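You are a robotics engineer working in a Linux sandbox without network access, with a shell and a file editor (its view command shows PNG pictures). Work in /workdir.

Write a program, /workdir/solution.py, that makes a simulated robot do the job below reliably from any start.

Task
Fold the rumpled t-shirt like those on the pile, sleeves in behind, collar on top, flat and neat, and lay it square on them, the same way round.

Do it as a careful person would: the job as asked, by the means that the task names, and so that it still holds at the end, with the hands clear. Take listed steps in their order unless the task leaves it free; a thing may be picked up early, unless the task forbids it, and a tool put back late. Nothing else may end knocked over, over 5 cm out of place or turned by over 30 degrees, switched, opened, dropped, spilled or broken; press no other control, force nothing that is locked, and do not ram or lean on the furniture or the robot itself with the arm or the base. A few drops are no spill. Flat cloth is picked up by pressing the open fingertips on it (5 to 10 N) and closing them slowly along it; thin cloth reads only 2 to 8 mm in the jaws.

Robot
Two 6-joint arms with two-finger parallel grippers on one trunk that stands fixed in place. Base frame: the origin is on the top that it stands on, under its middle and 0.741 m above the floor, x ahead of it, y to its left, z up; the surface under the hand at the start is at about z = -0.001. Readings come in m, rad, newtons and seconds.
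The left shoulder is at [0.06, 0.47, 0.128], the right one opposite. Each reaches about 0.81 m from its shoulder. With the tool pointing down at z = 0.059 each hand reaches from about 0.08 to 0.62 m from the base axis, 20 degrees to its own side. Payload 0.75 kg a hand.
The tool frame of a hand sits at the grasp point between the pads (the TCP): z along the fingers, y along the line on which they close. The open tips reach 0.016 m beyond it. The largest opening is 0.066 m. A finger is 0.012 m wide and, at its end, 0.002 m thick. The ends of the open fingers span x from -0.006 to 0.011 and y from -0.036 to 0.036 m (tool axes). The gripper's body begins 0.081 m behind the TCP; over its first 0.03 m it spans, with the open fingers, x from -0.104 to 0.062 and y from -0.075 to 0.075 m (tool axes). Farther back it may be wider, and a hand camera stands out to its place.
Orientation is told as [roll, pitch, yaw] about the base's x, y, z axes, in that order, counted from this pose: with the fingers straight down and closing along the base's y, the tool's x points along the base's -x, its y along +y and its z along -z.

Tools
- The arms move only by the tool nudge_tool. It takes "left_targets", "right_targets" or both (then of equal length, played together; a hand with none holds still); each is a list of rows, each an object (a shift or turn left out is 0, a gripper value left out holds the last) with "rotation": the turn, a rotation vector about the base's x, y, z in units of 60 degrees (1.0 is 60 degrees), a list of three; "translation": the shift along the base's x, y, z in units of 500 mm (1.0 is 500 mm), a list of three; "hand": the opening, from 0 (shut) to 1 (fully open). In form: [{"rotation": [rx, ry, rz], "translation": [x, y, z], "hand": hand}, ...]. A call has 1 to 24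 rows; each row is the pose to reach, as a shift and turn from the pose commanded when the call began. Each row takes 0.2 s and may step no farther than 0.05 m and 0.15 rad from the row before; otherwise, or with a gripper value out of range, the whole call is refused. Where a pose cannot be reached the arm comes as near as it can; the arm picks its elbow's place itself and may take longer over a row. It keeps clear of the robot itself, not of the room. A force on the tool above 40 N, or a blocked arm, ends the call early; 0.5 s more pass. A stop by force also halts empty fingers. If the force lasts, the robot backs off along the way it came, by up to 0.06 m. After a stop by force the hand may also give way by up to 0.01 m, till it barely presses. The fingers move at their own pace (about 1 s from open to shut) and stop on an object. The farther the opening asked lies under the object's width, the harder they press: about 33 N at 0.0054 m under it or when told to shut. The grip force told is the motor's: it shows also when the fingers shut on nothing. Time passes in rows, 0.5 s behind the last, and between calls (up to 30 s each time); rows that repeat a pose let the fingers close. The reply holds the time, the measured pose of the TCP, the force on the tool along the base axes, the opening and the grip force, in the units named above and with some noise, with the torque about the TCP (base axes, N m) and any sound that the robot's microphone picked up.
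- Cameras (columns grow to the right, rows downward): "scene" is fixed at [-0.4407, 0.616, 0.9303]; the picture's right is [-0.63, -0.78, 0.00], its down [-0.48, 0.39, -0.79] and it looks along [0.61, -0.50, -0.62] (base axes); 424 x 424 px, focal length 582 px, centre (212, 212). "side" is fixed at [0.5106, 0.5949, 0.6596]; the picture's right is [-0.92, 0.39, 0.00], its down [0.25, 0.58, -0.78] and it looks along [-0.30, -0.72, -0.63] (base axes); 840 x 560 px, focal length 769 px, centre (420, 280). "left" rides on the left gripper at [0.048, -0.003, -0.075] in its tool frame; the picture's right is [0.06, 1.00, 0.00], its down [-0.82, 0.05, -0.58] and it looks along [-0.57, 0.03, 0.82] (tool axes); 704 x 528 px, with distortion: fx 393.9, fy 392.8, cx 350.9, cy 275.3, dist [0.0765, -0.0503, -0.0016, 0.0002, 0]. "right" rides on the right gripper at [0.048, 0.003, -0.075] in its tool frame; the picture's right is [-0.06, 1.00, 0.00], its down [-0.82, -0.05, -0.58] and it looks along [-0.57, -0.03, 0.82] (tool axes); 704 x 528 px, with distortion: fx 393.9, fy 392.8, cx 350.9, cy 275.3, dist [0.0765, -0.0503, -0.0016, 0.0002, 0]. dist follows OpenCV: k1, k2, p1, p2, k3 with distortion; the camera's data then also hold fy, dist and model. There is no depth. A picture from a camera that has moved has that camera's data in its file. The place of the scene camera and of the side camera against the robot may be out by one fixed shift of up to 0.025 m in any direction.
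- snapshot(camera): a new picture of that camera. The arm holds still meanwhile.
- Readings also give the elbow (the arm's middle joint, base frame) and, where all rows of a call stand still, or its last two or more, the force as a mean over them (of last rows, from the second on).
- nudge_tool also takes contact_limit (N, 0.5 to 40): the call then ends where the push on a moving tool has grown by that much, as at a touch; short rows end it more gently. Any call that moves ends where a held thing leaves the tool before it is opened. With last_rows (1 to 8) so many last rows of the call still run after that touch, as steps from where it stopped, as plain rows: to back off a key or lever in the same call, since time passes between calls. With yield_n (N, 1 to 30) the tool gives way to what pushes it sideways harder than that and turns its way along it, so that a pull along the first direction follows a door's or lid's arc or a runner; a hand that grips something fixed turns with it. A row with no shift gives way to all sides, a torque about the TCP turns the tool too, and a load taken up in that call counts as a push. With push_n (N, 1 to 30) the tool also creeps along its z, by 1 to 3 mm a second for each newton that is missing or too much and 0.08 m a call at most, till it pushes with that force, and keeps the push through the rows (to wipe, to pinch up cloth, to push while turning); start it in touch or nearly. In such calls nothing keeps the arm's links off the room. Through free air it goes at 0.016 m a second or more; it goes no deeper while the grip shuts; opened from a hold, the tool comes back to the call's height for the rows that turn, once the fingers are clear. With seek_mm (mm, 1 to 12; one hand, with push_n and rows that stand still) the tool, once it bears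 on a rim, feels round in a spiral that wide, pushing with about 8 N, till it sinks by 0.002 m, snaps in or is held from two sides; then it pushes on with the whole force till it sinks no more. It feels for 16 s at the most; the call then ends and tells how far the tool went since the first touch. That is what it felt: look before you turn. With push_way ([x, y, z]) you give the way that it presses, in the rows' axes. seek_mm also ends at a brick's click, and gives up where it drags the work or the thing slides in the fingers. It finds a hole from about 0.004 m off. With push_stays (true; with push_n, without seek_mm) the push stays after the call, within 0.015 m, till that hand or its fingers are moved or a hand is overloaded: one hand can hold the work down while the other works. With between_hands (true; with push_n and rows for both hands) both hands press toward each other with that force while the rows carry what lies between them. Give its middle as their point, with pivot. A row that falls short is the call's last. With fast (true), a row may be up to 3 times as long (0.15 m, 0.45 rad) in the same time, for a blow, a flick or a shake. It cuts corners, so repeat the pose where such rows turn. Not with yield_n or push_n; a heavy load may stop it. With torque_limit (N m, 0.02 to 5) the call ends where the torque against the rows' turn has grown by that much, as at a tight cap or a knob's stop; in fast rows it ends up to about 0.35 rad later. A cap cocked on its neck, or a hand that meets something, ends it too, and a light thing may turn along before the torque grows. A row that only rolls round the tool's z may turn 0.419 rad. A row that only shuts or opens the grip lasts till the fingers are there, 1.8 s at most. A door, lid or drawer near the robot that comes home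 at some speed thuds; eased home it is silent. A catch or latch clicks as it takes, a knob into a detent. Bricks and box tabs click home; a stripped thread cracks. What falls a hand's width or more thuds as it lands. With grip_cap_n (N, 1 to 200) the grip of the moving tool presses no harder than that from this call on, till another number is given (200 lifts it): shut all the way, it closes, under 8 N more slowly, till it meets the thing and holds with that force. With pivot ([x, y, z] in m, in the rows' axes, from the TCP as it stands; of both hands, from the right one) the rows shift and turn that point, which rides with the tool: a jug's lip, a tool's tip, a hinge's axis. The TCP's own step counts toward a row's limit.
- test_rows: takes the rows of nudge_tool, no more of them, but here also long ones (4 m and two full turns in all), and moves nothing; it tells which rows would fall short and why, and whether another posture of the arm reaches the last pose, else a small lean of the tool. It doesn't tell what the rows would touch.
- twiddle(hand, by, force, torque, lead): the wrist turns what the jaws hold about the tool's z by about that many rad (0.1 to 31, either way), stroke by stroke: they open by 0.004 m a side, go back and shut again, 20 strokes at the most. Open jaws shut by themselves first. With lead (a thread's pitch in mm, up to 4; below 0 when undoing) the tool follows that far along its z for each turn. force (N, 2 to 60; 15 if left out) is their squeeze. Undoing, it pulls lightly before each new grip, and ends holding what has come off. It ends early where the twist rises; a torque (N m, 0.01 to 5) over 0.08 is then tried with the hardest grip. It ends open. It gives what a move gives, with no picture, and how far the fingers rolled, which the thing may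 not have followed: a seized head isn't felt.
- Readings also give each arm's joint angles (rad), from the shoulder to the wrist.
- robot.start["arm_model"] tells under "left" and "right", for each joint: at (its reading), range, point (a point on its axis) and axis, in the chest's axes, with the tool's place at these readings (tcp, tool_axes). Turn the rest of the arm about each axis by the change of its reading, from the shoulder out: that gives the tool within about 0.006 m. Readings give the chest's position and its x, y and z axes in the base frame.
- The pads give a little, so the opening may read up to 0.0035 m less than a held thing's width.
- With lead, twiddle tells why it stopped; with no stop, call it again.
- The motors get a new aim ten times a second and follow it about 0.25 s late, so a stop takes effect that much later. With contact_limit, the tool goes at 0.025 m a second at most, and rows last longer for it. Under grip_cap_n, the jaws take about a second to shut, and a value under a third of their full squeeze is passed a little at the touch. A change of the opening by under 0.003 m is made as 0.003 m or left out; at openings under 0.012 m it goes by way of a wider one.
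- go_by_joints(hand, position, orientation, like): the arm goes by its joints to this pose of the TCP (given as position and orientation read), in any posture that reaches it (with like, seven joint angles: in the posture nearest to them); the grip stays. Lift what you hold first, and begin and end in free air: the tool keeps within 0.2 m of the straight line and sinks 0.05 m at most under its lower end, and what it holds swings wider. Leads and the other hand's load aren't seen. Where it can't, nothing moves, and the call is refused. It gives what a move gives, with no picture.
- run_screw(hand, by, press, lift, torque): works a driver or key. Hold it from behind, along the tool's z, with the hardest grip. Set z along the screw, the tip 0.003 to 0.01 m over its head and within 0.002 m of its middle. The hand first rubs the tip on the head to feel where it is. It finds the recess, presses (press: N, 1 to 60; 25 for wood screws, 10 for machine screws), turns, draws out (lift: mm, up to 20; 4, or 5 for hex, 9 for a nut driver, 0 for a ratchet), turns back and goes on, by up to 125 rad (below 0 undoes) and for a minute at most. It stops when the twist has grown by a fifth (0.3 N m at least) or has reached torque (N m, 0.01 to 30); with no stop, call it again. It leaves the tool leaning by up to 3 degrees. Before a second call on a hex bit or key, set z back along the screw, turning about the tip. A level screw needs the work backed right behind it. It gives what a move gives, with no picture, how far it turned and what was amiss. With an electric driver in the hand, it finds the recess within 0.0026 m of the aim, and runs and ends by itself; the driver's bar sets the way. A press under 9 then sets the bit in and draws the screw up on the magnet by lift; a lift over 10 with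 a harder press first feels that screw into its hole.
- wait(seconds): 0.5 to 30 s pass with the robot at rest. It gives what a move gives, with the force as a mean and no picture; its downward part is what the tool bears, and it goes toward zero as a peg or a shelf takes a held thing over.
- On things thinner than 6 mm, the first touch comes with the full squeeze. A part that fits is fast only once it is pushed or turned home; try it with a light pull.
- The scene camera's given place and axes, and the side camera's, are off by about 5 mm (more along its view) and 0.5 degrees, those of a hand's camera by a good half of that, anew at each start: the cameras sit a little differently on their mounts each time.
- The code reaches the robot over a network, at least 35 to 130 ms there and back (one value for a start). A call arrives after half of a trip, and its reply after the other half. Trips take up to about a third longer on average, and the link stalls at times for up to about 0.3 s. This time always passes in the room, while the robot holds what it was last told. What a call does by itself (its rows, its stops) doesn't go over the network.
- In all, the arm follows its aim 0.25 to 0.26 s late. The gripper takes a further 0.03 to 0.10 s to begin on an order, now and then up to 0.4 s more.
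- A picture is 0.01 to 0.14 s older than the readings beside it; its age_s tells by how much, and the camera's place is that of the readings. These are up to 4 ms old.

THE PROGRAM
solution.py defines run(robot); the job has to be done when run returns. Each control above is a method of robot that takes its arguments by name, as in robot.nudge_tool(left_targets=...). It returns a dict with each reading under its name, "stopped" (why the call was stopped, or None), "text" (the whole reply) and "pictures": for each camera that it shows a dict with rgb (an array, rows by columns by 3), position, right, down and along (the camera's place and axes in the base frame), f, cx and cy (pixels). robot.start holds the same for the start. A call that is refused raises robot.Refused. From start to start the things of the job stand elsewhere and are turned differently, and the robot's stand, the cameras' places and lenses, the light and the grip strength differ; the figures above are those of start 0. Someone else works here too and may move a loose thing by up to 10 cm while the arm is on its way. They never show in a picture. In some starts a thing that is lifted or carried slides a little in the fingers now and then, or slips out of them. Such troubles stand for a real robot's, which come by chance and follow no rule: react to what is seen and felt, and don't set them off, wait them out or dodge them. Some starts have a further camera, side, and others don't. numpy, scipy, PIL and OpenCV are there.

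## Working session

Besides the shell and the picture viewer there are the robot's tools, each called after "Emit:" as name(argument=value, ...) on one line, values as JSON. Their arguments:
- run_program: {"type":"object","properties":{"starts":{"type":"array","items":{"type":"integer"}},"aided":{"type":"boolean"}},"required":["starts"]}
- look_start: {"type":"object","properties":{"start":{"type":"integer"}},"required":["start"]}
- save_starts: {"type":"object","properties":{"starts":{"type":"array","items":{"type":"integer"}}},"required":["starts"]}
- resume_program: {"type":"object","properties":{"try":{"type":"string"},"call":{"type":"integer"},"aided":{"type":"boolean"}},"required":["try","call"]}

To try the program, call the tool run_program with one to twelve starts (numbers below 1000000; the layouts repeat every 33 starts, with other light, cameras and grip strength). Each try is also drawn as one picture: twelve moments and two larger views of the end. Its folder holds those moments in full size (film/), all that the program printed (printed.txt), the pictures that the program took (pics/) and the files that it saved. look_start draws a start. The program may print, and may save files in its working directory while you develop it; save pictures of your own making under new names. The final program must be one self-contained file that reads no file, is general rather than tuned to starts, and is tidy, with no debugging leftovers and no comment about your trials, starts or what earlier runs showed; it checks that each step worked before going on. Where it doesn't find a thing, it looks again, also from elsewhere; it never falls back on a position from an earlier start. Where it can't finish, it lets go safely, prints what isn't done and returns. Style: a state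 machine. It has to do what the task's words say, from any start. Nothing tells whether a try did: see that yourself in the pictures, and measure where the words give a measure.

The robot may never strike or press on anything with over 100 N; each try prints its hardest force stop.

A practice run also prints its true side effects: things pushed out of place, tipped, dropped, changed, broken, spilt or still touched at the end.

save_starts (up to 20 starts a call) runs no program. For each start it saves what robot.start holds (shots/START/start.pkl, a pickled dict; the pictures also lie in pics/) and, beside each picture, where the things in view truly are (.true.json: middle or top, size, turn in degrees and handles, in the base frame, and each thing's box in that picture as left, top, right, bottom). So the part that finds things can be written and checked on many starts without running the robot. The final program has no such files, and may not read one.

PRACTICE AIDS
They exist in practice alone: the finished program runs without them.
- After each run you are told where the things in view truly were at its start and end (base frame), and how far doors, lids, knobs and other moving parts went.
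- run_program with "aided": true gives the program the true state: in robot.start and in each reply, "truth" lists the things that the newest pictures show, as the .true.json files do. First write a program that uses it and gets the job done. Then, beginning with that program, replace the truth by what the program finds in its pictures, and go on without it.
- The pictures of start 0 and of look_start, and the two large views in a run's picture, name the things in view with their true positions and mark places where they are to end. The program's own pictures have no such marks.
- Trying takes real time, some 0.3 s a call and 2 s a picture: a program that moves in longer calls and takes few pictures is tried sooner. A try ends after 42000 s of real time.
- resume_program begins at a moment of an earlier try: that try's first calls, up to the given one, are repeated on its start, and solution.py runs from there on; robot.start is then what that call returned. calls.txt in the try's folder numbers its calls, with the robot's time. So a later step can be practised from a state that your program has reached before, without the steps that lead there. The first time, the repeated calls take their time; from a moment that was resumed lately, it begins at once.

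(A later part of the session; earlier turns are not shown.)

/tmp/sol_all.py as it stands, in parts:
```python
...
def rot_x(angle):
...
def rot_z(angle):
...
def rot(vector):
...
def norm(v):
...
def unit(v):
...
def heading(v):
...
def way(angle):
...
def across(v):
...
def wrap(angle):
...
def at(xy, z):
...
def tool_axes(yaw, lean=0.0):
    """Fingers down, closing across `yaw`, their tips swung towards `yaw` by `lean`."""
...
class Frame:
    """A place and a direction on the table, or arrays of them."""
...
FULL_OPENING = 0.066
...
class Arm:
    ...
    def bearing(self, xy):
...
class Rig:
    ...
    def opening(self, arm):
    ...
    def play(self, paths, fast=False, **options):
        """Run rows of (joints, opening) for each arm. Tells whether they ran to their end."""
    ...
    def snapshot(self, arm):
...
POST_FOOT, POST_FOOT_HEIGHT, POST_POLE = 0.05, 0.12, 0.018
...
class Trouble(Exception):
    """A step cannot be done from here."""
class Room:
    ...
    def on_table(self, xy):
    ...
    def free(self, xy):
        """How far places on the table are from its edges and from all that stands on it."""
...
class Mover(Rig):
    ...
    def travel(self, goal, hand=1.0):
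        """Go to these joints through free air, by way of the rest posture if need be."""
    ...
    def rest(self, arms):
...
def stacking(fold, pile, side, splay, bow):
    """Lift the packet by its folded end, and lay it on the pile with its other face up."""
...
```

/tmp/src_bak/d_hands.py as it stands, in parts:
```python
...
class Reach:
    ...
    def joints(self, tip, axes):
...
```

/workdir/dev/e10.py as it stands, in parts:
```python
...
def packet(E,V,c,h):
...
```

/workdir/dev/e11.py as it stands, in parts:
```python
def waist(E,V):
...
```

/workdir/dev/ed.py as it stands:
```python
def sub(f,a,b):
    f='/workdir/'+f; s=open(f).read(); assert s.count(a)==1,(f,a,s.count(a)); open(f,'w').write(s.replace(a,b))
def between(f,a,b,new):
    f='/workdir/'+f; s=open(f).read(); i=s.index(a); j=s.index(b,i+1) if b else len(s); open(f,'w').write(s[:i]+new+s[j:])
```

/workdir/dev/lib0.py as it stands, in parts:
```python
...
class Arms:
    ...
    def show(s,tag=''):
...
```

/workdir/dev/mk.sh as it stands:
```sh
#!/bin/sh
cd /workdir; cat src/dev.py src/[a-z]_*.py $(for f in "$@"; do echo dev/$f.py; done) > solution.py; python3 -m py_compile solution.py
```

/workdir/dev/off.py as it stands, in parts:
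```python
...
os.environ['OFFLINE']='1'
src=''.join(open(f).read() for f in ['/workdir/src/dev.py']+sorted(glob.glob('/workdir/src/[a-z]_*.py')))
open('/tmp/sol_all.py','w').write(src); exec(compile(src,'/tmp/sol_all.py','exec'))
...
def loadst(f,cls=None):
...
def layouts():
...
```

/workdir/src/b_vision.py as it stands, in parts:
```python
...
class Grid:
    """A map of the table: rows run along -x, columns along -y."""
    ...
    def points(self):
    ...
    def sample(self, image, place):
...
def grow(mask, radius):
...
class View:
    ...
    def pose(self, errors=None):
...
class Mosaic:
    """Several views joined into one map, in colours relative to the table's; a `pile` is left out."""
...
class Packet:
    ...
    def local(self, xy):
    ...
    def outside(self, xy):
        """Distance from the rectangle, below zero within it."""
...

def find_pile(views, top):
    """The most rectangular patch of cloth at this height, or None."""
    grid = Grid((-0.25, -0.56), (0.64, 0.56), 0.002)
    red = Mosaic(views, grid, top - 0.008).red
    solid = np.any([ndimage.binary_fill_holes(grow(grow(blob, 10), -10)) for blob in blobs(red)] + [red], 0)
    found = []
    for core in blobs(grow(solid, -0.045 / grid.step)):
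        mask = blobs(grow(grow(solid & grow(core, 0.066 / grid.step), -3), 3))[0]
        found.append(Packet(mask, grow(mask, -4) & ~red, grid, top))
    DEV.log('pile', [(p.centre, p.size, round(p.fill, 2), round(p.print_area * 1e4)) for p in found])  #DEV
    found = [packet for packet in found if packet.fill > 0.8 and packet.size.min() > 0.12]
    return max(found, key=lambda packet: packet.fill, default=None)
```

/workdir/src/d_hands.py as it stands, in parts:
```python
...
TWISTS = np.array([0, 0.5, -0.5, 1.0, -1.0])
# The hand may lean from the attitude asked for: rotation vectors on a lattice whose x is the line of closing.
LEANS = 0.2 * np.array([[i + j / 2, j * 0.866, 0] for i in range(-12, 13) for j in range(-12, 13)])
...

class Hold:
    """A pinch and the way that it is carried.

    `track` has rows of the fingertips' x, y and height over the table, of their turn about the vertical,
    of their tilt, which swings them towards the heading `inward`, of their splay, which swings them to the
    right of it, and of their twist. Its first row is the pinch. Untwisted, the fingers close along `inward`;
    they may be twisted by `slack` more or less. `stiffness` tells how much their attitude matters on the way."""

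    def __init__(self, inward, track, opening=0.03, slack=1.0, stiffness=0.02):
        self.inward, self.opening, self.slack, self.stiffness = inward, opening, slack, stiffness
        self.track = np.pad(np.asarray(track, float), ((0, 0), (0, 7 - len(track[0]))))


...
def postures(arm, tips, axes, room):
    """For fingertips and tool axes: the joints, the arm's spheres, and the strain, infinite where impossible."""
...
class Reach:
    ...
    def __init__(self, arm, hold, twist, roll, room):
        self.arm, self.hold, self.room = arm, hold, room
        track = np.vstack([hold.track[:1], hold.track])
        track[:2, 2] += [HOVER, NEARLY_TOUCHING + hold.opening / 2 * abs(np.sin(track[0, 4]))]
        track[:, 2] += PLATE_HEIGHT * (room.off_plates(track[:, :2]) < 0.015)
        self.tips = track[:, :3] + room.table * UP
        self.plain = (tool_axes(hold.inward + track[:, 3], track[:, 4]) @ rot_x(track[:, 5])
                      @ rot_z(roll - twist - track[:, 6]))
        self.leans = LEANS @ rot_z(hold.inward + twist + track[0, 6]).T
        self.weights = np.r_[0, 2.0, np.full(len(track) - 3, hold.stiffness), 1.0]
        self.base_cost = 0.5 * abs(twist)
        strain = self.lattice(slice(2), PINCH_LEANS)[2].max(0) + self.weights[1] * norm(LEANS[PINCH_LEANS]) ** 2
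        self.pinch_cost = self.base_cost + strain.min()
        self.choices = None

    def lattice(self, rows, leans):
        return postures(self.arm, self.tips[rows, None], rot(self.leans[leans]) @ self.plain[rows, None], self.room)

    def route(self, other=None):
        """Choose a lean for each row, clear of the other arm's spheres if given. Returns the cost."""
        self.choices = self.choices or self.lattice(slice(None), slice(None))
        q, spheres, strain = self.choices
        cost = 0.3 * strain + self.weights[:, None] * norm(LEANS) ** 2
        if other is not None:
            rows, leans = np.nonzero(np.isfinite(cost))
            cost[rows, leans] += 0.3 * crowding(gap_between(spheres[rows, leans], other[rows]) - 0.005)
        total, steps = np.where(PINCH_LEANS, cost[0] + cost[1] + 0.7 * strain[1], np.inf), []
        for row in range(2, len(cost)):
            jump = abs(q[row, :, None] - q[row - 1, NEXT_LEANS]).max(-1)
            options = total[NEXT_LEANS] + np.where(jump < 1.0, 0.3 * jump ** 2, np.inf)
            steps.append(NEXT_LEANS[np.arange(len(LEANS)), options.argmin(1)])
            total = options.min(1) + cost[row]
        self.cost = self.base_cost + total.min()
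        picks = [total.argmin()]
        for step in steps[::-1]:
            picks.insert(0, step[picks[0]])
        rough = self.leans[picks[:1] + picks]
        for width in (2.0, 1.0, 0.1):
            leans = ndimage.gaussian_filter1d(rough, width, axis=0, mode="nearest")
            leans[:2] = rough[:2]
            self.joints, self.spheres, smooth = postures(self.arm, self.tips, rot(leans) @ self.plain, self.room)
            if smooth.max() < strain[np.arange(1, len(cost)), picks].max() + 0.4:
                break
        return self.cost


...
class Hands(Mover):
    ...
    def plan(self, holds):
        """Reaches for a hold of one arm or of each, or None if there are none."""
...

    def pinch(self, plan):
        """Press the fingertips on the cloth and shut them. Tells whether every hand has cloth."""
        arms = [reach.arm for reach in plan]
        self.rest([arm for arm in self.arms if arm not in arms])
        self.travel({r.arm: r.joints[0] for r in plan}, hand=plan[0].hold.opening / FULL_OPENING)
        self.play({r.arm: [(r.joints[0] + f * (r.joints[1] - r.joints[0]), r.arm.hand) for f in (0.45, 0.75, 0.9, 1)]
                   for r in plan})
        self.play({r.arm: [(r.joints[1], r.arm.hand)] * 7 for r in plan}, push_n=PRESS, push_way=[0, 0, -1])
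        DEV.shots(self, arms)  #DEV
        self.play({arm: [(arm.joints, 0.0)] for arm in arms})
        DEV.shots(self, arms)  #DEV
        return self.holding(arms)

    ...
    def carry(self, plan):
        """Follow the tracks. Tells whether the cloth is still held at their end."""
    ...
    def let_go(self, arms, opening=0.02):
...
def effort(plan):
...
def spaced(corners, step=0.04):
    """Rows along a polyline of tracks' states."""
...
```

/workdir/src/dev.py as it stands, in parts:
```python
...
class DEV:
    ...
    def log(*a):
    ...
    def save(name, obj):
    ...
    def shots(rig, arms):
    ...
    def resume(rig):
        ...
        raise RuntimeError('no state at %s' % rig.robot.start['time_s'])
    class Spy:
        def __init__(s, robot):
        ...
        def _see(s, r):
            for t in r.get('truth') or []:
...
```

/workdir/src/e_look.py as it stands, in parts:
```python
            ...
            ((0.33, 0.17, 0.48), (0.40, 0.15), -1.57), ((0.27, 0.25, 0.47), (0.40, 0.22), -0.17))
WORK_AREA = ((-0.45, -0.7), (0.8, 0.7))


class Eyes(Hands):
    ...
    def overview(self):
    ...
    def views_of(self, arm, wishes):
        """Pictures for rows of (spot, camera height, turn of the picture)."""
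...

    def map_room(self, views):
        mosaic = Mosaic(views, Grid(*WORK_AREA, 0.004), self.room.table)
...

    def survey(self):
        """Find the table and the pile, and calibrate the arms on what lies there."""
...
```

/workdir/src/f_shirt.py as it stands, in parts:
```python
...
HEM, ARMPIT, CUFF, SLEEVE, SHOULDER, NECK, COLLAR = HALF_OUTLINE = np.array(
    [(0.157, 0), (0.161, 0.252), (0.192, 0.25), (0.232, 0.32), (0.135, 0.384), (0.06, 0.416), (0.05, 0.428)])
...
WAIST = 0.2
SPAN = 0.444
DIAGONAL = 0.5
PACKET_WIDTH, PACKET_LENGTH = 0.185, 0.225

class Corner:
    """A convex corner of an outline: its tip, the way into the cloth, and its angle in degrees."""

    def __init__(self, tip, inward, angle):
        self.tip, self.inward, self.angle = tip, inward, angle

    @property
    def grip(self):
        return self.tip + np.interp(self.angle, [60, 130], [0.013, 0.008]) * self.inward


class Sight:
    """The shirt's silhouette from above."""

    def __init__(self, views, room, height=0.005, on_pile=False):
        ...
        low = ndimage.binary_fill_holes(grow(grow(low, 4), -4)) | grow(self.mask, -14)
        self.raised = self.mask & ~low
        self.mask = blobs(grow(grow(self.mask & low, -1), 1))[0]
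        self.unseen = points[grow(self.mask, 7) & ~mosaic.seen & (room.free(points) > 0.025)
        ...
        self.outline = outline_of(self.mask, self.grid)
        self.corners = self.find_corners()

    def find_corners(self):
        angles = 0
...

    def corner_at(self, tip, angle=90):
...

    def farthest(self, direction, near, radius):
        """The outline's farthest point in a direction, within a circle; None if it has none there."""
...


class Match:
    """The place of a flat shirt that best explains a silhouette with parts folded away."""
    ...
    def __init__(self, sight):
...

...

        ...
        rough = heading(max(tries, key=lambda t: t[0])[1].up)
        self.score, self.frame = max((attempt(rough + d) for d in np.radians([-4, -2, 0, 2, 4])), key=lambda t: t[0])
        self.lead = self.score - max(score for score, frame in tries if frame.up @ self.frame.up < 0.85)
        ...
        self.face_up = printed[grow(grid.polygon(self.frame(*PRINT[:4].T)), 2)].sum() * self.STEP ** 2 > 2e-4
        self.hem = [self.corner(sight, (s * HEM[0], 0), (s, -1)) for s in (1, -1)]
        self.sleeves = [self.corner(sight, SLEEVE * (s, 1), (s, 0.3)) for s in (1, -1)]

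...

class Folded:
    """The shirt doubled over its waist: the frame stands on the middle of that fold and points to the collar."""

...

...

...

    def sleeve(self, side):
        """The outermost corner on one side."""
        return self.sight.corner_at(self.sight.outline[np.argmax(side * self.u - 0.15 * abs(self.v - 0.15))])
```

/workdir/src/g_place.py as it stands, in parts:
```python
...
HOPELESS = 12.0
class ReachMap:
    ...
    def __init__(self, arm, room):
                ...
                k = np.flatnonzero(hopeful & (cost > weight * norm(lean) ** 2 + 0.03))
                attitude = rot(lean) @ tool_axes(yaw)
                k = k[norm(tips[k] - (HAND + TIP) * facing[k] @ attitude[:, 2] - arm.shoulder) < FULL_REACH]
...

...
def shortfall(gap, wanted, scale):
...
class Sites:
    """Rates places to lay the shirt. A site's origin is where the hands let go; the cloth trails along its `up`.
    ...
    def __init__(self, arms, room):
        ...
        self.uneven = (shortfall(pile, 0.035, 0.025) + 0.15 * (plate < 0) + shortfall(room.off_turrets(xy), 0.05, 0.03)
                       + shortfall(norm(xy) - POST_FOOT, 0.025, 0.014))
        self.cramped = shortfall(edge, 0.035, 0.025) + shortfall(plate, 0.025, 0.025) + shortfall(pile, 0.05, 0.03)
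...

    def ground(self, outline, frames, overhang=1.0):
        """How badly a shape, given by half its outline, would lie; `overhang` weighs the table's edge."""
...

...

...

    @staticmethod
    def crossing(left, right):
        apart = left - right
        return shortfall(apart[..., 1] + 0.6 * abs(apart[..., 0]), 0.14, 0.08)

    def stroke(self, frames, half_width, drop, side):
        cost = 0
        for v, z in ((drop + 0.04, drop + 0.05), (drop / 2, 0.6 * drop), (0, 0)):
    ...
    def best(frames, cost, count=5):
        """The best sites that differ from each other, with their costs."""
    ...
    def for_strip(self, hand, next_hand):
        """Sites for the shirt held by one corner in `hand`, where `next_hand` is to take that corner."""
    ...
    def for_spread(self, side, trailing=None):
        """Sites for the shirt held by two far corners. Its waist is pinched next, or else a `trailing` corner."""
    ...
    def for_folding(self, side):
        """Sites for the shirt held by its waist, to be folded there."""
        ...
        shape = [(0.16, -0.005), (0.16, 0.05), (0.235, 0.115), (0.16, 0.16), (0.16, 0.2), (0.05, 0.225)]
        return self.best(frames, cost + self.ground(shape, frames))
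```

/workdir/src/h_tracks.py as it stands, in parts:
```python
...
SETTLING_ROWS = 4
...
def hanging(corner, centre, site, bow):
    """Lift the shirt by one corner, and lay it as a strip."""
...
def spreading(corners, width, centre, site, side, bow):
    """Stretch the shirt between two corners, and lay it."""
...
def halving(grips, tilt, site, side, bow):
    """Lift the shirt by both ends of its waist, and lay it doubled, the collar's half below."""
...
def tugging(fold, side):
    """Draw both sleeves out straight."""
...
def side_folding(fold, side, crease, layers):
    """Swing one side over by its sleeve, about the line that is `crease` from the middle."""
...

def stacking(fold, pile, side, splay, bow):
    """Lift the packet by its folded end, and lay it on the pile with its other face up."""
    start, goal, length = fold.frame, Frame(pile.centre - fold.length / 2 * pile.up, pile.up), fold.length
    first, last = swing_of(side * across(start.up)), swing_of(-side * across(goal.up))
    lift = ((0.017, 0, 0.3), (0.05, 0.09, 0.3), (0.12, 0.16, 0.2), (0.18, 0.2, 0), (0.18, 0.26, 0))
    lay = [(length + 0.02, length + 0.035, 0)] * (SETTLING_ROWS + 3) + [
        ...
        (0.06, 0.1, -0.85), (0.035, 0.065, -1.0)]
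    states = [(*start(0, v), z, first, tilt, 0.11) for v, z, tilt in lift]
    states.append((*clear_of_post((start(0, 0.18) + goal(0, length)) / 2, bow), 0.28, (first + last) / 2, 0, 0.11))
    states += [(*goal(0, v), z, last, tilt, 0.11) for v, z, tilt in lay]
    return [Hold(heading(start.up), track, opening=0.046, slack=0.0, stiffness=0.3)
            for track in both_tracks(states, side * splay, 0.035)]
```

```bash
cd /workdir/dev; python3 - <<'E'
from ed import *
f='src/d_hands.py'
between(f,'# The hand may lean','class Hold','''# The hand may lean from the attitude asked for: a lattice of further splay and tilt.
LEANS = 0.2 * np.array([[i + j / 2, j * 0.866] for i in range(-12, 13) for j in range(-12, 13)])
LEANS = np.array(sorted(LEANS[norm(LEANS) < 1.9], key=norm))
NEXT_LEANS = norm(LEANS[:, None] - LEANS).argsort(1)[:, :7]
PINCH_LEANS = (LEANS[:, 1] == 0) & (norm(LEANS) < 0.85)


''')
between(f,'    of their tilt, which swings','    def __init__(self, inward, track','''    of their tilt, which swings them towards the heading `inward`, and of their splay, which swings them to the
    right of it. Its first row is the pinch. The fingers close along `inward`, or twisted from it by up to
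    `slack`. `stiffness` tells how much their attitude matters on the way."""

''')
sub(f,'7 - len(track[0])','6 - len(track[0])')
between(f,'        self.plain = (tool_axes','        self.weights','''        self.angles, self.twist, self.roll = track[:, 3:] + [hold.inward, 0, 0], twist, roll
''')
between(f,'    def lattice(self','    def route','''    def postures(self, tips, angles, leans):
        turn, tilt, splay = np.moveaxis(angles, -1, 0)
        axes = tool_axes(turn, tilt + leans[..., 1]) @ rot_z(-self.twist) @ rot_x(splay + leans[..., 0])
        return postures(self.arm, tips, axes @ rot_z(self.roll), self.room)

    def lattice(self, rows, leans):
        return self.postures(self.tips[rows, None], self.angles[rows, None], LEANS[leans])

''')
sub(f,'rough = self.leans[','rough = LEANS[')
sub(f,'postures(self.arm, self.tips, rot(leans) @ self.plain, self.room)','self.postures(self.tips, self.angles, leans)')
f='src/g_place.py'
sub(f,'attitude = rot(lean) @','attitude = rot(at(lean, 0)) @')
between(f,'        apart = left - right','    def stroke','''        """Tells against hands that have changed sides, or have the post in front of them."""
        apart = left - right
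        passing = right[..., 0] - right[..., 1] * apart[..., 0] / np.maximum(apart[..., 1], 0.01)
        behind = (left[..., 1] > 0) & (right[..., 1] < 0) & (passing < 0)
        return shortfall(apart[..., 1] + 0.6 * abs(apart[..., 0]), 0.14, 0.08) + HOPELESS * behind

''')
sub(f,'''+ shortfall(norm(xy) - POST_FOOT, 0.025, 0.014))''','''+ shortfall(norm(xy) - POST_FOOT, 0.025, 0.014) + shortfall(room.free(xy), 0.1, 0.25) * (edge > 0))''')
E
cat > t13.py <<'E'
from off import *
L=layouts()
E,V,st=loadst('../runs/011_start8/st03.pkl')
for a in E.arms: a.offsets=a.offsets*0
class FK:
    def __init__(s,F): s.frame=F; s.length=0.222
for n in [int(a) for a in sys.argv[1:]] or sorted(L):
    r,T=L[n]; E.room=r; s=Sites(E.arms,r); side=1 if r.pile.up[0]<0 else -1
    print(n,*['%.1f/%.1f'%(cc,effort(E.plan(dict(zip(E.arms,stacking(FK(c),r.pile,side,0.6,0.03)))))) for c,cc in s.for_folding(side)],end=' | ',flush=True)
E
time python3 t13.py
```

```text
0 0.1/4.8 0.1/3.7 0.1/4.1 0.1/3.7 0.1/3.6 | 1 0.0/11.7 0.1/11.6 0.1/11.5 0.1/11.4 0.1/11.4 | 2 1.9/6.7 2.1/inf 2.3/7.2 4.8/3.4 5.2/inf | 3 0.0/inf 0.0/10.1 0.0/6.0 0.1/17.7 0.1/7.1 | 4 0.1/6.2 0.1/inf 0.1/inf 0.1/4.8 0.1/7.7 | 5 0.1/2.4 0.1/2.4 0.2/2.4 0.2/2.3 0.2/2.3 | 6 0.0/3.8 0.0/3.6 0.0/3.6 0.0/3.6 0.0/3.6 | 7 0.4/1.7 0.5/inf 0.6/1.9 0.6/inf 0.7/1.3 | 8 0.0/4.0 0.0/4.0 0.0/4.0 0.0/3.9 0.0/4.0 | 9 0.0/3.0 0.0/3.0 0.0/3.1 0.0/3.0 0.0/3.1 | 10 0.2/2.9 0.2/3.0 0.3/3.1 0.3/3.5 0.3/4.1 | 11 0.1/4.3 0.1/6.7 0.1/1.0 0.1/1.2 0.1/1.5 | 12 0.4/2.5 0.4/2.6 0.4/2.4 0.5/3.0 0.5/3.8 | 13 0.1/4.9 0.2/4.4 0.2/3.0 0.2/5.6 0.3/3.9 | 14 0.1/1.6 0.1/9.0 0.1/inf 0.1/2.3 0.1/2.0 | 15 0.4/0.4 0.4/3.8 0.4/inf 0.5/0.6 0.5/2.0 | 16 0.1/7.7 0.1/3.8 0.1/1.3 0.1/2.1 0.1/3.0 | 17 0.1/3.4 0.2/1.6 0.2/1.6 0.2/7.5 0.2/1.5 | 18 0.1/1.4 0.1/1.5 0.1/2.5 0.1/1.5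 0.2/0.8 | 19 0.1/7.1 0.1/inf 0.1/inf 0.1/inf 0.1/6.5 | 20 0.2/3.3 0.3/3.5 0.3/5.3 0.4/3.6 0.4/3.1 | 21 0.0/inf 0.0/12.4 0.0/4.7 0.1/3.1 0.1/8.2 | 22 0.0/4.4 0.0/4.3 0.0/4.3 0.0/4.3 0.0/4.5 | 23 0.1/4.1 0.1/3.2 0.1/9.7 0.2/3.5 0.2/3.4 | 24 0.1/5.8 0.1/inf 0.1/4.8 0.1/6.3 0.1/4.0 | 25 0.1/8.4 0.1/4.6 0.2/3.3 0.3/2.4 0.3/3.0 | 26 0.0/inf 0.0/inf 0.0/inf 0.0/inf 0.0/inf | 27 0.0/4.9 0.1/4.9 0.1/4.6 0.1/4.7 0.1/inf | 28 0.1/7.2 0.1/6.8 0.1/7.3 0.1/6.9 0.1/6.8 | 29 0.3/3.6 0.4/4.4 0.6/2.6 0.6/2.8 0.6/2.5 | 30 0.1/10.5 0.1/6.8 0.1/6.7 0.1/7.6 0.1/4.5 | 31 1.3/inf 1.7/inf 1.8/inf 1.8/4.1 1.8/5.5 | 32 0.0/7.0 0.0/7.0 0.1/7.7 0.1/inf 0.1/6.3 | 
real	2m33.134s
user	2m29.092s
sys	0m3.995s
```

```bash
cd /workdir/dev; python3 - <<'E'
from ed import *
f='src/f_shirt.py'
between(f,'class Corner:','class Sight','''class Corner:
    """A convex corner of an outline: its tip, the way into the cloth, and its angle in degrees."""

    def __init__(self, tip, inward, angle):
        self.tip, self.inward, self.angle = tip, inward, angle

    @property
    def grip(self):
        return self.tip + np.interp(self.angle, [60, 130], [0.013, 0.008]) * self.inward


''')
sub(f,'''        self.raised = self.mask & ~low
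''','')
sub(f,'''        self.corners = self.find_corners()
''','''        self.corners = [c for c in self.find_corners() if room.on_table(c.tip) > 0.012
                        and room.pile.outside(c.tip) > 0.025 and mosaic.seen[norm(points - c.tip) < 0.008].all()]
''')
sub(f,'''    def farthest(self, direction''','''    def corner_near(self, place, radius):
        near = [c for c in self.corners if norm(c.tip - place) < radius]
        return min(near, key=lambda c: norm(c.tip - place) + 0.0003 * c.angle, default=None)

    def flap_bend(self, corner):
        """How crooked the edge from a corner to the next is, if they are as far apart as a sleeve is long."""
        line = np.roll(self.outline, -norm(self.outline - corner.tip).argmin(), 0) - corner.tip
        bends = [0.02]
        for other in self.corners:
            edge = other.tip - corner.tip
            end = norm(line - edge).argmin()
            if 0.07 < norm(edge) < 0.105 and end < len(line) / 2 and other.angle < 145:
                # The corners of a short flap read blunt, as the rest of the cloth lies close behind them.
                bends.append(abs(line[:end] @ across(unit(edge))).max()
                             + 0.0003 * sum(max(120 - c.angle, 0) for c in (corner, other)))
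        return min(bends)

    def farthest(self, direction''')
sub(f,'np.radians([-4, -2, 0, 2, 4])','np.radians(np.arange(-4, 5))')
between(f,'        self.hem = [self.corner','class Folded','''        self.sleeves = [self.sleeve(sight, s) for s in (1, -1)]
        self.waist = [self.waist_grip(sight, s) for s in (1, -1)]

    def sleeve(self, sight, side):
        """A sleeve's tip if it lies open, else None."""
        place, outward = self.frame(*SLEEVE * (side, 1)), unit(self.frame(side, 0.3) - self.frame.origin)
        tip = sight.farthest(outward, place, 0.055)
        return sight.corner_at(tip) if tip is not None and abs((tip - place) @ outward) < 0.03 else None

    def waist_grip(self, sight, side):
        """Where to pinch the waist if the side's edge runs straight there, else None."""
        u, v = self.frame.local(sight.outline).T
        edge = (abs(v - WAIST + 0.005) < 0.03) & (abs(side * u - ARMPIT[0]) < 0.014)
        if edge.any() and np.ptp(v[edge]) > 0.05:
            return self.frame(np.median(u[edge]) - side * 0.012, WAIST)
        return None


''')
sub(f,'''    def sleeve(self, side):
        """The outermost''','''    def length_at(self, u):
        near = abs(self.u - u) < 0.008
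        return self.v[near].max() if near.any() else 0.0

    def edge_at(self, side, v):
        near = abs(self.v - v) < 0.008
        return (side * self.u[near]).max() if near.any() else 0.0

    def sleeve(self, side):
        """The outermost''')
f='src/e_look.py'
sub(f,'''    def map_room(''','''    def views_over(self, spots, axis, height):
        """Pictures from above some spots, each by the nearer arm, with their free middle along the heading `axis`."""
        views = []
        for arm in self.arms:
            wishes = [(xy, height, wrap(2 * (axis - arm.bearing(xy)) + arm.side) / 2 * arm.side - 0.5)
                      for xy in spots if (xy[1] > 0) == (arm is self.left)]
            if wishes:
                views += self.views_of(arm, wishes)
        return views

    def find_shirt(self):
        """The two ends of the cloth, from pictures of the whole table."""
        self.rest(self.arms)
        return Sight(self.overview(), self.room).ends()

    def look(self, ends, height):
        """The shirt as it lies about two spots, with more pictures where a part of it is hidden."""
        axis = heading(ends[1] - ends[0])
        spots = [end + s * 0.06 * across(way(axis)) for end, order in zip(ends, (1, -1)) for s in (order, -order)]
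        views = self.views_over(spots, axis, EYE_HEIGHT)
        sight = Sight(views, self.room, height)
        for turn in (1.0, -1.0, 0.5):
            if norm(sight.centre - np.mean(ends, 0)) > 0.07:
                spots = ends = sight.ends()
            elif len(sight.unseen) > 25:
                spots = [sight.unseen[norm(sight.unseen - np.median(sight.unseen, 0)).argmin()]]
            else:
                break
            views += self.views_over(spots, axis + turn, EYE_HEIGHT)
            sight = Sight(views, self.room, height)
        self.rest(self.arms)
        return sight

    def still_lies(self, sight, reach):
        """Whether the cloth under a hovering hand lies as it was seen."""
        spot = reach.hold.track[0, :2]
        grid = Grid(spot - 0.07, spot + 0.07, 0.002)
        now = Mosaic([self.snapshot(reach.arm)], grid, self.room.table + sight.height, self.room.pile)
        before = sight.grid.sample(sight.mosaic.red.astype(np.float32), grid.points()) > 0.5
        changed = grow(now.seen & (now.red != before), -5)
        DEV.hover(now, before, changed)  #DEV
        return changed.sum() * grid.step ** 2 < 4e-4

    def look_at_pile(self):
        pile = self.room.pile
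        spots = [Frame(pile.centre, pile.up)(u, v) for u, v in ((0.05, 0.07), (-0.05, 0.07), (-0.05, -0.07), (0.05, -0.07))]
        views = self.views_over(spots, heading(pile.up), 0.4)
        self.rest(self.arms)
        return views

    def map_room(''')
sub(f,'''WORK_AREA = ((-0.45, -0.7), (0.8, 0.7))
''','''WORK_AREA = ((-0.45, -0.7), (0.8, 0.7))
EYE_HEIGHT = 0.44
''')
sub('src/f_shirt.py','''    def find_corners(self):''','''    def ends(self):
        """The middles of the cloth's two halves along its length."""
        spread, axes = np.linalg.eigh(np.cov(self.cloth.T))
        return [self.centre + s * np.sqrt(spread[1]) * axes[:, 1] for s in (1, -1)]

    def find_corners(self):''')
f='src/d_hands.py'
between(f,'    def pinch(self, plan):','        self.play({r.arm: [(r.joints[0] + f','''    def hover(self, plan):
        self.rest([arm for arm in self.arms if arm not in [reach.arm for reach in plan]])
        self.travel({r.arm: r.joints[0] for r in plan}, hand=plan[0].hold.opening / FULL_OPENING)

    def pinch(self, plan):
        """Press the fingertips on the cloth and shut them. Tells whether every hand has cloth."""
        arms = [reach.arm for reach in plan]
''')
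sub(f,'''        DEV.shots(self, arms)  #DEV
        self.play({arm: [(arm.joints, 0.0)] for arm in arms})
        DEV.shots(self, arms)  #DEV
''','''        DEV.shots(self, arms)  #DEV
        self.play({arm: [(arm.joints, 0.0)] for arm in arms})
        DEV.log('pinch', [self.opening(arm) for arm in arms])  #DEV
''')
sub('src/dev.py','''    @staticmethod
    def mark(''','''    @staticmethod
    def hover(now, before, changed):
        import cv2
        t = (now.seen * (2.0 * now.red - 1))[10:-10, 10:-10].astype('f4'); s = cv2.matchTemplate((2.0 * before - 1).astype('f4'), t, cv2.TM_CCORR)
        s -= 6 * np.hypot(*(np.indices(s.shape) - 10)); DEV.log('hover shift mm', 2 * (np.array(np.unravel_index(s.argmax(), s.shape)) - 10), 'changed cm2', changed.sum() * 0.04)
    @staticmethod
    def mark(''')
E
cat > ../src/i_job.py <<'E'
# ---------------------------------------------------------------- the job

MAX_MOVES = 45
BOWS = (0.0, 0.07, 0.14)
CREASE = 0.088


class Memory:
    """What is known of the shirt from the last moves."""

    def __init__(self):
        self.ends = None        # two spots about which it lies
        self.held = []          # where the hands let go of its corners, the leading corner first
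        self.lead_sleeve = 1    # the sleeve that the leading corner is taken for: 1 if on the left, seen from the front
        self.spreads = 0        # moves with both hands since it was last hung up
        self.collar_way = None  # the direction of the collar, once it is doubled
        self.relays = 0
        self.tugs = 0
        self.folded_sides = []


class Job(Eyes):
    """The state machine. Each state returns the next one, or None at the end."""

    def __init__(self, robot):
        super().__init__(robot)
        self.memory = Memory()
        self.sites = self.sight = self.match = self.fold = None
        self.side = 1
        self.moves = self.hangs = self.misses = 0
        self.doubted = False
        self.chance = np.random.default_rng(0)

    def work(self):
        state = self.find_things
        state = DEV.first_state(self) or state  #DEV
        while state is not None:
            DEV.log('STATE', state.__name__)  #DEV
            try:
                state = state()
            except Trouble as trouble:
                DEV.log('TROUBLE', trouble)  #DEV
                self.moves += 1
                state = self.recover
            if self.moves > MAX_MOVES or DEV.enough(self):
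                print("Not done")
                return

    # -------- states that look

    def find_things(self):
        views = self.survey()
        if self.room.pile is None:
            raise Trouble("the pile is not to be seen")
        self.rate_sites()
        self.memory.ends = Sight(views, self.room).ends()
        return self.inspect

    def rate_sites(self):
        self.sites = Sites(self.arms, self.room)
        # The hands never change sides, so the way that the pile's collar points settles who takes which side.
        self.side = 1 if self.room.pile.up[0] < 0 else -1

    def inspect(self):
        memory = self.memory
        ends, memory.ends = memory.ends or self.find_shirt(), None
        self.sight = self.look(ends, 0.005 + 0.004 * len(memory.folded_sides))
        memory.ends = self.sight.ends()
        DEV.mark(self, 'inspect', self.sight.views, job=DEV.job(self))  #DEV
        return self.judge

    def judge(self):
        if self.memory.collar_way is None:
            return self.judge_open
        self.fold = Folded(self.sight, self.memory.collar_way)
        self.memory.collar_way = self.fold.frame.up
        return self.judge_sides if self.memory.folded_sides else self.judge_half

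    def judge_open(self):
        memory, match = self.memory, Match(self.sight)
        self.match = match
        DEV.log('match', round(match.score * 1e4), round(match.lead * 1e4), round(match.cover, 2), round(match.spill, 3), match.face_up, [s is not None for s in match.sleeves + match.waist])  #DEV
        if match.spill < 0.03 and match.cover > 0.42 and all(grip is not None for grip in match.waist):
            return self.halve if match.face_up else self.turn_round
        return self.spread if memory.held and memory.spreads < 3 else self.hang

    def judge_half(self):
        fold, memory = self.fold, self.memory
        collar = [fold.length_at(s * 0.045) for s in (1, -1)]
        sleeves = [(s * fold.u).max() for s in (1, -1)]
        DEV.log('half', np.array([fold.width, *collar, *sleeves]))  #DEV
        if abs(fold.width - 2 * ARMPIT[0]) > 0.03 or max(collar) > PACKET_LENGTH + 0.022:
            return self.start_over
        if min(collar) < PACKET_LENGTH - 0.018 or min(sleeves) < fold.width / 2 + 0.015:
            return self.relay if memory.relays < 2 else self.start_over
        if min(sleeves) < (0.222, 0.21, 0.2, 0.0)[memory.tugs]:
            return self.tug
        return self.fold_side

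    def judge_sides(self):
        fold, sides = self.fold, self.memory.folded_sides
        edges = np.array([[fold.edge_at(s, v) for v in (0.03, 0.07, 0.11, 0.15, 0.18)] for s in (1, -1)])
        DEV.log('sides', np.array([fold.width, fold.length]), *edges)  #DEV
        if len(sides) == 1:
            return self.fold_side if 0.21 < fold.width < 0.28 else self.start_over
        return self.stack if abs(edges.max(1).sum() - PACKET_WIDTH) < 0.03 else self.start_over

    def check_pile(self):
        views = self.look_at_pile()
        DEV.mark(self, 'end', views, job=DEV.job(self))  #DEV
        return None

    # -------- states that move the shirt

    def start_over(self):
        self.memory = Memory()
        return self.hang

    def hang(self):
        """Lift the shirt by the corner that looks most like a sleeve's tip."""
        sight, luck = self.sight, 0.004 * min(self.hangs, 3)
        self.hangs += 1
        return self.hang_by(sorted(sight.corners, key=lambda corner: luck * self.chance.random() + min(
            sight.flap_bend(corner), 0.0003 * (corner.angle - 60))), 1)

    def hang_by(self, corners, sleeve):
        for corner in corners[:4]:
            site = self.perform(({arm: hanging(corner, self.sight.centre, site, bow)[0]}, site, cost + 3 * bow)
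                                for bow in BOWS[:2] for arm in self.arms
                                for site, cost in self.sites.for_strip(arm.side, -self.side * sleeve))
            if site:
                self.memory = Memory()
                self.memory.ends, self.memory.held = [site(0, 0.12), site(0, 0.37)], [site.origin]
                self.memory.lead_sleeve = sleeve
                return self.inspect
        raise Trouble("no corner of the shirt is in reach")

    def spread(self):
        """Stretch the shirt between the leading corner and a far one."""
        memory, sight = self.memory, self.sight
        lead = sight.corner_near(memory.held[0], 0.06)
        if lead is None:
            return self.hang
        collar_side = memory.lead_sleeve * across(unit(sight.centre - lead.tip))
        others = [c for c in sight.corners if norm(c.tip - lead.tip) > 0.36
                  and all(norm(c.tip - place) > 0.05 for place in memory.held)]

        def promise(corner):
            beside_collar = len(memory.held) == 1 and (corner.tip - lead.tip) @ collar_side > 0
            return min(norm(corner.tip - lead.tip), 0.45) - 0.001 * corner.angle + 0.02 * beside_collar

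        for other in sorted(others, key=promise, reverse=True)[:2]:
            if self.spread_by([lead, other][::memory.lead_sleeve], np.clip(norm(lead.grip - other.grip) + 0.015, 0.4, 0.48)):
                return self.inspect
        return self.hang

    def spread_by(self, sleeves, width):
        """Lay the shirt by the corners taken for its left and its right sleeve, as seen from the front."""
        corners, memory = sleeves[::-self.side], self.memory
        site = self.perform((dict(zip(self.arms, spreading(corners, width, self.sight.centre, site, self.side, bow))),
                             site, cost + 3 * bow) for bow in BOWS for site, cost in self.sites.for_spread(self.side))
        if site:
            memory.held = [site(s * (width / 2 + 0.01), 0) for s in (-memory.lead_sleeve, memory.lead_sleeve)]
            memory.ends = [site(s * 0.12, 0.12) for s in (1, -1)]
            memory.spreads += 1
        return site

    def turn_round(self):
        """The shirt lies open, but on its face or the wrong way round: take it by the sleeves that show."""
        sleeves = self.match.sleeves[::1 if self.match.face_up else -1]
        if all(sleeves) and self.memory.spreads < 5 and self.spread_by(sleeves, SPAN):
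            return self.inspect
        for corner, sleeve in zip(sleeves, (1, -1)):
            if corner:
                return self.hang_by([corner] + self.sight.corners, sleeve)
        return self.hang

    def halve(self):
        return self.double(np.array(self.match.waist[::-self.side]), 0.0) or self.turn_round

    def relay(self):
        """Let the doubled shirt hang once more, so that its collar and sleeves fall out."""
        self.memory.relays += 1
        grips = np.array([self.fold.frame(s * self.side * (self.fold.width / 2 - 0.014), 0.01) for s in (1, -1)])
        return self.double(grips, -0.2) or self.start_over

    def double(self, grips, tilt):
        site = self.perform((dict(zip(self.arms, halving(grips, tilt, site, self.side, bow))), site, cost + 3 * bow)
                            for bow in BOWS for site, cost in self.folding_sites(self.sites))
        if site is None:
            return None
        self.memory.collar_way, self.memory.tugs = site.up, 0
        self.memory.ends = [site(s * 0.12, 0.11) for s in (1, -1)]
        return self.inspect

    @lru_cache(None)
    def folding_sites(self, sites):
        """The sites for folding, rated also by how well the packet can be taken from there to the pile."""
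        rated = []
        for site, cost in sites.for_folding(self.side):
            holds = stacking(Frame(site(0, -0.015), site.up), PACKET_LENGTH, self.room.pile, self.side, 0.3, 0.03)
            rated.append((site, cost + 0.25 * min(effort(self.plan(dict(zip(self.arms, holds)))), 20)))
        return sorted(rated, key=lambda entry: entry[1])

    def tug(self):
        self.memory.tugs += 1
        return self.inspect if self.perform([(dict(zip(self.arms, tugging(self.fold, self.side))), True, 0)]) else self.judge_half

    def fold_side(self):
        fold, done = self.fold, self.memory.folded_sides
        if done:
            sides, crease = [-done[0]], PACKET_WIDTH - 0.005 - np.mean([fold.edge_at(done[0], v) for v in (0.05, 0.1, 0.15)])
        else:
            sides, crease = (1, -1), CREASE
        side = self.perform(({arm: side_folding(fold, side, crease, len(done) + 1)[0]}, side, 0)
                            for side in sides for arm in self.arms)
        if side is None:
            return self.start_over
        done.append(side)
        self.memory.ends = [fold.frame(*spot) for spot in (((side * 0.05, 0.11), (-side * 0.13, 0.11)),
                                                          ((-side * 0.03, 0.04), (-side * 0.03, 0.18)))[len(done) - 1]]
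        return self.inspect

    def stack(self):
        pile = find_pile(self.look_at_pile(), self.room.pile.top, self.room.pile)
        if pile is None:
            raise Trouble("the pile is not to be seen")
        self.room.pile = pile
        options = ((dict(zip(self.arms, stacking(self.fold.frame, self.fold.length, pile, self.side, tilt, bow))),
                    True, 3 * bow + 8 * (0.3 - tilt)) for tilt in (0.3, 0.15, 0.0) for bow in BOWS)
        return self.check_pile if self.perform(options, opening=0.03) else self.start_over

    def recover(self):
        """Put down what is still held, and look for the shirt anew."""
        self.let_go(self.arms)
        self.rest(self.arms)
        return self.inspect if self.sites else self.find_things

    # -------- one move

    def perform(self, options, opening=0.02):
        """Do the easiest of some (holds, result, cost). Returns its result, or None if none is in reach."""
        plan, result, least = None, None, np.inf
        for holds, outcome, cost in options:
            candidate = self.plan(holds) if cost + 0.3 < least else None
            if cost + effort(candidate) < least:
                plan, result, least = candidate, outcome, cost + effort(candidate)
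        DEV.plan(plan, least)  #DEV
        if plan is None:
            return None
        arms = [reach.arm for reach in plan]
        self.hover(plan)
        self.doubted = not all([self.still_lies(self.sight, reach) for reach in plan]) and not self.doubted
        if self.doubted:
            raise Trouble("the shirt has been moved")
        if not self.pinch(plan):
            raise Trouble("a pinch caught no cloth")
        if not self.carry(plan):
            self.memory = Memory()
            self.set_down(arms)
            raise Trouble("the cloth slipped, or an arm was stopped")
        self.let_go(arms, opening)
        self.rest(self.arms)
        self.moves += 1
        return result

    def set_down(self, arms):
        """Lay the shirt on the table with a hand that still has it."""
        holding = [arm for arm in arms if self.holding([arm]) and arm.pose[0][2] > 0.06]
        if not holding:
            return
        arm = holding[0]
        self.let_go([self.other(arm)])
        self.rest([self.other(arm)])
        for site, _ in self.sites.for_strip(arm.side, -self.side):
            backwards = spaced([(*site(0, v), z) for v, z, _ in stroke(DIAGONAL - 0.01, 0.04, 0)[:SETTLING_ROWS - 2:-1]])
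            plan = self.plan({arm: Hold(heading(site.up), backwards)})
            if plan:
                self.travel({arm: plan[0].joints[-1]}, hand=0.0)
                self.play({arm: [(q, 0.0) for q in plan[0].joints[:0:-1]]})
                self.memory.ends, self.memory.held = [site(0, 0.12), site(0, 0.37)], [site.origin]
                self.memory.lead_sleeve = -self.side * arm.side
                return


@DEV.guard  #DEV
def run(robot):
    Job(robot).work()
E
python3 - <<'E'
from ed import *
f='src/h_tracks.py'
sub(f,'def stacking(fold, pile, side, splay, bow):','def stacking(start, length, pile, side, tilt, bow):')
sub(f,'    start, goal, length = fold.frame, Frame(pile.centre - fold.length / 2 * pile.up, pile.up), fold.length\n','    goal = Frame(pile.centre - length / 2 * pile.up, pile.up)\n')
sub(f,'lift = ((0.017, 0, 0.3), (0.05, 0.09, 0.3), (0.12, 0.16, 0.2),','lift = ((0.017, 0, tilt), (0.05, 0.09, tilt), (0.12, 0.16, tilt / 2),')
sub(f,'[(*start(0, v), z, first, tilt, 0.11) for v, z, tilt in lift]','[(*start(0, v), z, first, slant, 0.11) for v, z, slant in lift]')
sub(f,'[(*goal(0, v), z, last, tilt, 0.11) for v, z, tilt in lay]','[(*goal(0, v), z, last, slant, 0.11) for v, z, slant in lay]')
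sub(f,'side * splay, 0.035','side * 0.6, 0.035')
f='src/b_vision.py'
sub(f,'''def find_pile(views, top):
    """The most rectangular patch of cloth at this height, or None."""''','''def find_pile(views, top, before=None):
    """The most rectangular patch of cloth at this height, near the pile as seen `before`; or None."""''')
sub(f,'''packet.size.min() > 0.12]''','''packet.size.min() > 0.12
             and (before is None or norm(packet.centre - before.centre) < 0.13)]''')
sub('src/g_place.py','''return self.best(frames, cost + self.ground(shape, frames))''','''return self.best(frames, cost + self.ground(shape, frames), 10)''')
sub('src/dev.py','''    class Spy:''','''    stop_at = None; max_moves = 14
    @staticmethod
    def job(j): return dict(memory=dict(j.memory.__dict__), height=j.sight.height, **{k: getattr(j, k) for k in ('moves', 'hangs', 'misses')})
    @staticmethod
    def adopt(j, V, st):
        d = dict(st['job']); j.memory.__dict__.update(d.pop('memory')); h = d.pop('height'); j.__dict__.update(d); j.rate_sites()
        if st['tag'] == 'end': return j.check_pile
        j.sight = Sight(V, j.room, h); return j.judge
    @staticmethod
    def first_state(j):
        V, st = DEV.resume(j)
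        return st and DEV.adopt(j, V, st)
    @staticmethod
    def enough(j): return j.moves > DEV.max_moves
    @staticmethod
    def plan(plan, cost):
        DEV.log('plan', round(cost, 2), plan and [(r.arm.name, round(float(r.cost), 2), r.hold.track[0, :2], r.hold.track[-1, :2], len(r.joints)) for r in plan])
        if os.environ.get('OFFLINE') and plan: DEV.last = plan; raise StopAsyncIteration
        if plan: DEV.save(f'plan{DEV.k:02d}', [(r.arm.name, r.hold.inward, r.hold.track, r.joints) for r in plan])
    class Spy:''')
E
cat > dry.py <<'E'
from off import *
# dry.py files: what would the job do from these marks
for f in sys.argv[1:]:
    J,V,st=loadst(f,Job); print('==',f)
    if 'job' not in st:
        T=st['truth']; m={}
        if st['tag']=='strip': m=dict(held=[np.array(T['own_corners'][3][:2])])
        if st['tag'] in('waist','pull','side1','side2'): m=dict(collar_way=np.array([-1.,0]),folded_sides={'side1':[1],'side2':[1,-1]}.get(st['tag'],[]))
        st['job']=dict(memory=m,height=0.005+0.004*len(m.get('folded_sides',[])))
    s=DEV.adopt(J,V,st); J.look_at_pile=lambda:V
    import off; off.find_pile=lambda V,t,p=None:p
    try:
        while s: print(s.__name__,end=' '); s=s()
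    except StopAsyncIteration: pass
    except Trouble as t: print('TROUBLE',t)
E
time python3 dry.py ../runs/011_start8/st0[123].pkl ../runs/011_start0/st02.pkl ../runs/035_start9/st04.pkl ../runs/037_start9/st05.pkl ../runs/039_start9/st0[67].pkl ../runs/017_start28/st04.pkl
```

```text
== ../runs/011_start8/st01.pkl
judge judge_open match 60 8 0.21 0.002 False [False, False, False, False]
hang plan 0.89 [('left', 0.71, array([0.179, 0.14 ]), array([0.405, 0.465]), 44)]
== ../runs/011_start8/st02.pkl
judge judge_open match 130 16 0.4 0.012 True [True, True, False, False]
spread plan 0.46 [('left', 0.14, array([0.329, 0.452]), array([0.525, 0.291]), 39), ('right', 0.32, array([0.38 , 0.003]), array([ 0.465, -0.171]), 39)]
== ../runs/011_start8/st03.pkl
judge judge_open match 299 286 0.77 0.001 True [True, True, True, True]
halve plan 1.38 [('right', 0.23, array([ 0.359, -0.018]), array([ 0.39, -0.09]), 33), ('left', 0.12, array([0.353, 0.282]), array([0.39, 0.21]), 33)]
== ../runs/011_start0/st02.pkl
judge judge_open match 128 4 0.41 0.0 True [True, False, False, True]
spread plan 0.35 [('right', 0.21, array([0.224, 0.029]), array([ 0.496, -0.134]), 38), ('left', 0.14, array([0.328, 0.453]), array([0.554, 0.314]), 38)]
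== ../runs/035_start9/st04.pkl
judge judge_half half [0.321 0.222 0.22  0.212 0.194]
tug plan 0.07 [('right', 0.02, array([ 0.451, -0.073]), array([ 0.434, -0.096]), 7), ('left', 0.05, array([0.422, 0.31 ]), array([0.4  , 0.347]), 7)]
== ../runs/037_start9/st05.pkl
judge judge_half half [0.323 0.205 0.212 0.222 0.239]
relay plan 2.08 [('left', 0.15, array([0.469, 0.269]), array([0.364, 0.221]), 37), ('right', 1.11, array([ 0.49 , -0.025]), array([ 0.326, -0.071]), 37)]
== ../runs/039_start9/st06.pkl
judge judge_sides sides [0.222 0.219] [0.113 0.115 0.116 0.112 0.107] [0.113 0.18  0.183 0.132 0.115]
fold_side plan 0.11 [('left', 0.11, array([0.381, 0.335]), array([0.408, 0.102]), 15)]
== ../runs/039_start9/st07.pkl
judge judge_sides sides [0.169 0.222] [0.087 0.091 0.095 0.093 0.092] [0.085 0.085 0.085 0.085 0.081]
stack plan 4.82 [('left', 1.88, array([0.48 , 0.195]), array([ 0.189, -0.218]), 42), ('right', 2.94, array([0.486, 0.085]), array([ 0.208, -0.326]), 42)]
== ../runs/017_start28/st04.pkl
judge judge_open match 314 205 0.96 0.0 False [True, True, True, True]
turn_round plan 0.34 [('right', 0.16, array([ 0.251, -0.081]), array([ 0.496, -0.145]), 37), ('left', 0.18, array([0.218, 0.36 ]), array([0.554, 0.295]), 37)]
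real	0m44.626s
user	0m43.445s
sys	0m1.136s
```

```bash
cd /workdir/dev; python3 - <<'E'
from ed import *
sub('src/i_job.py','if min(collar) < PACKET_LENGTH - 0.018 or','if min(collar) < PACKET_LENGTH - (0.028 if memory.tugs else 0.018) or')
E
./mk.sh
```

```text
(no output)
```

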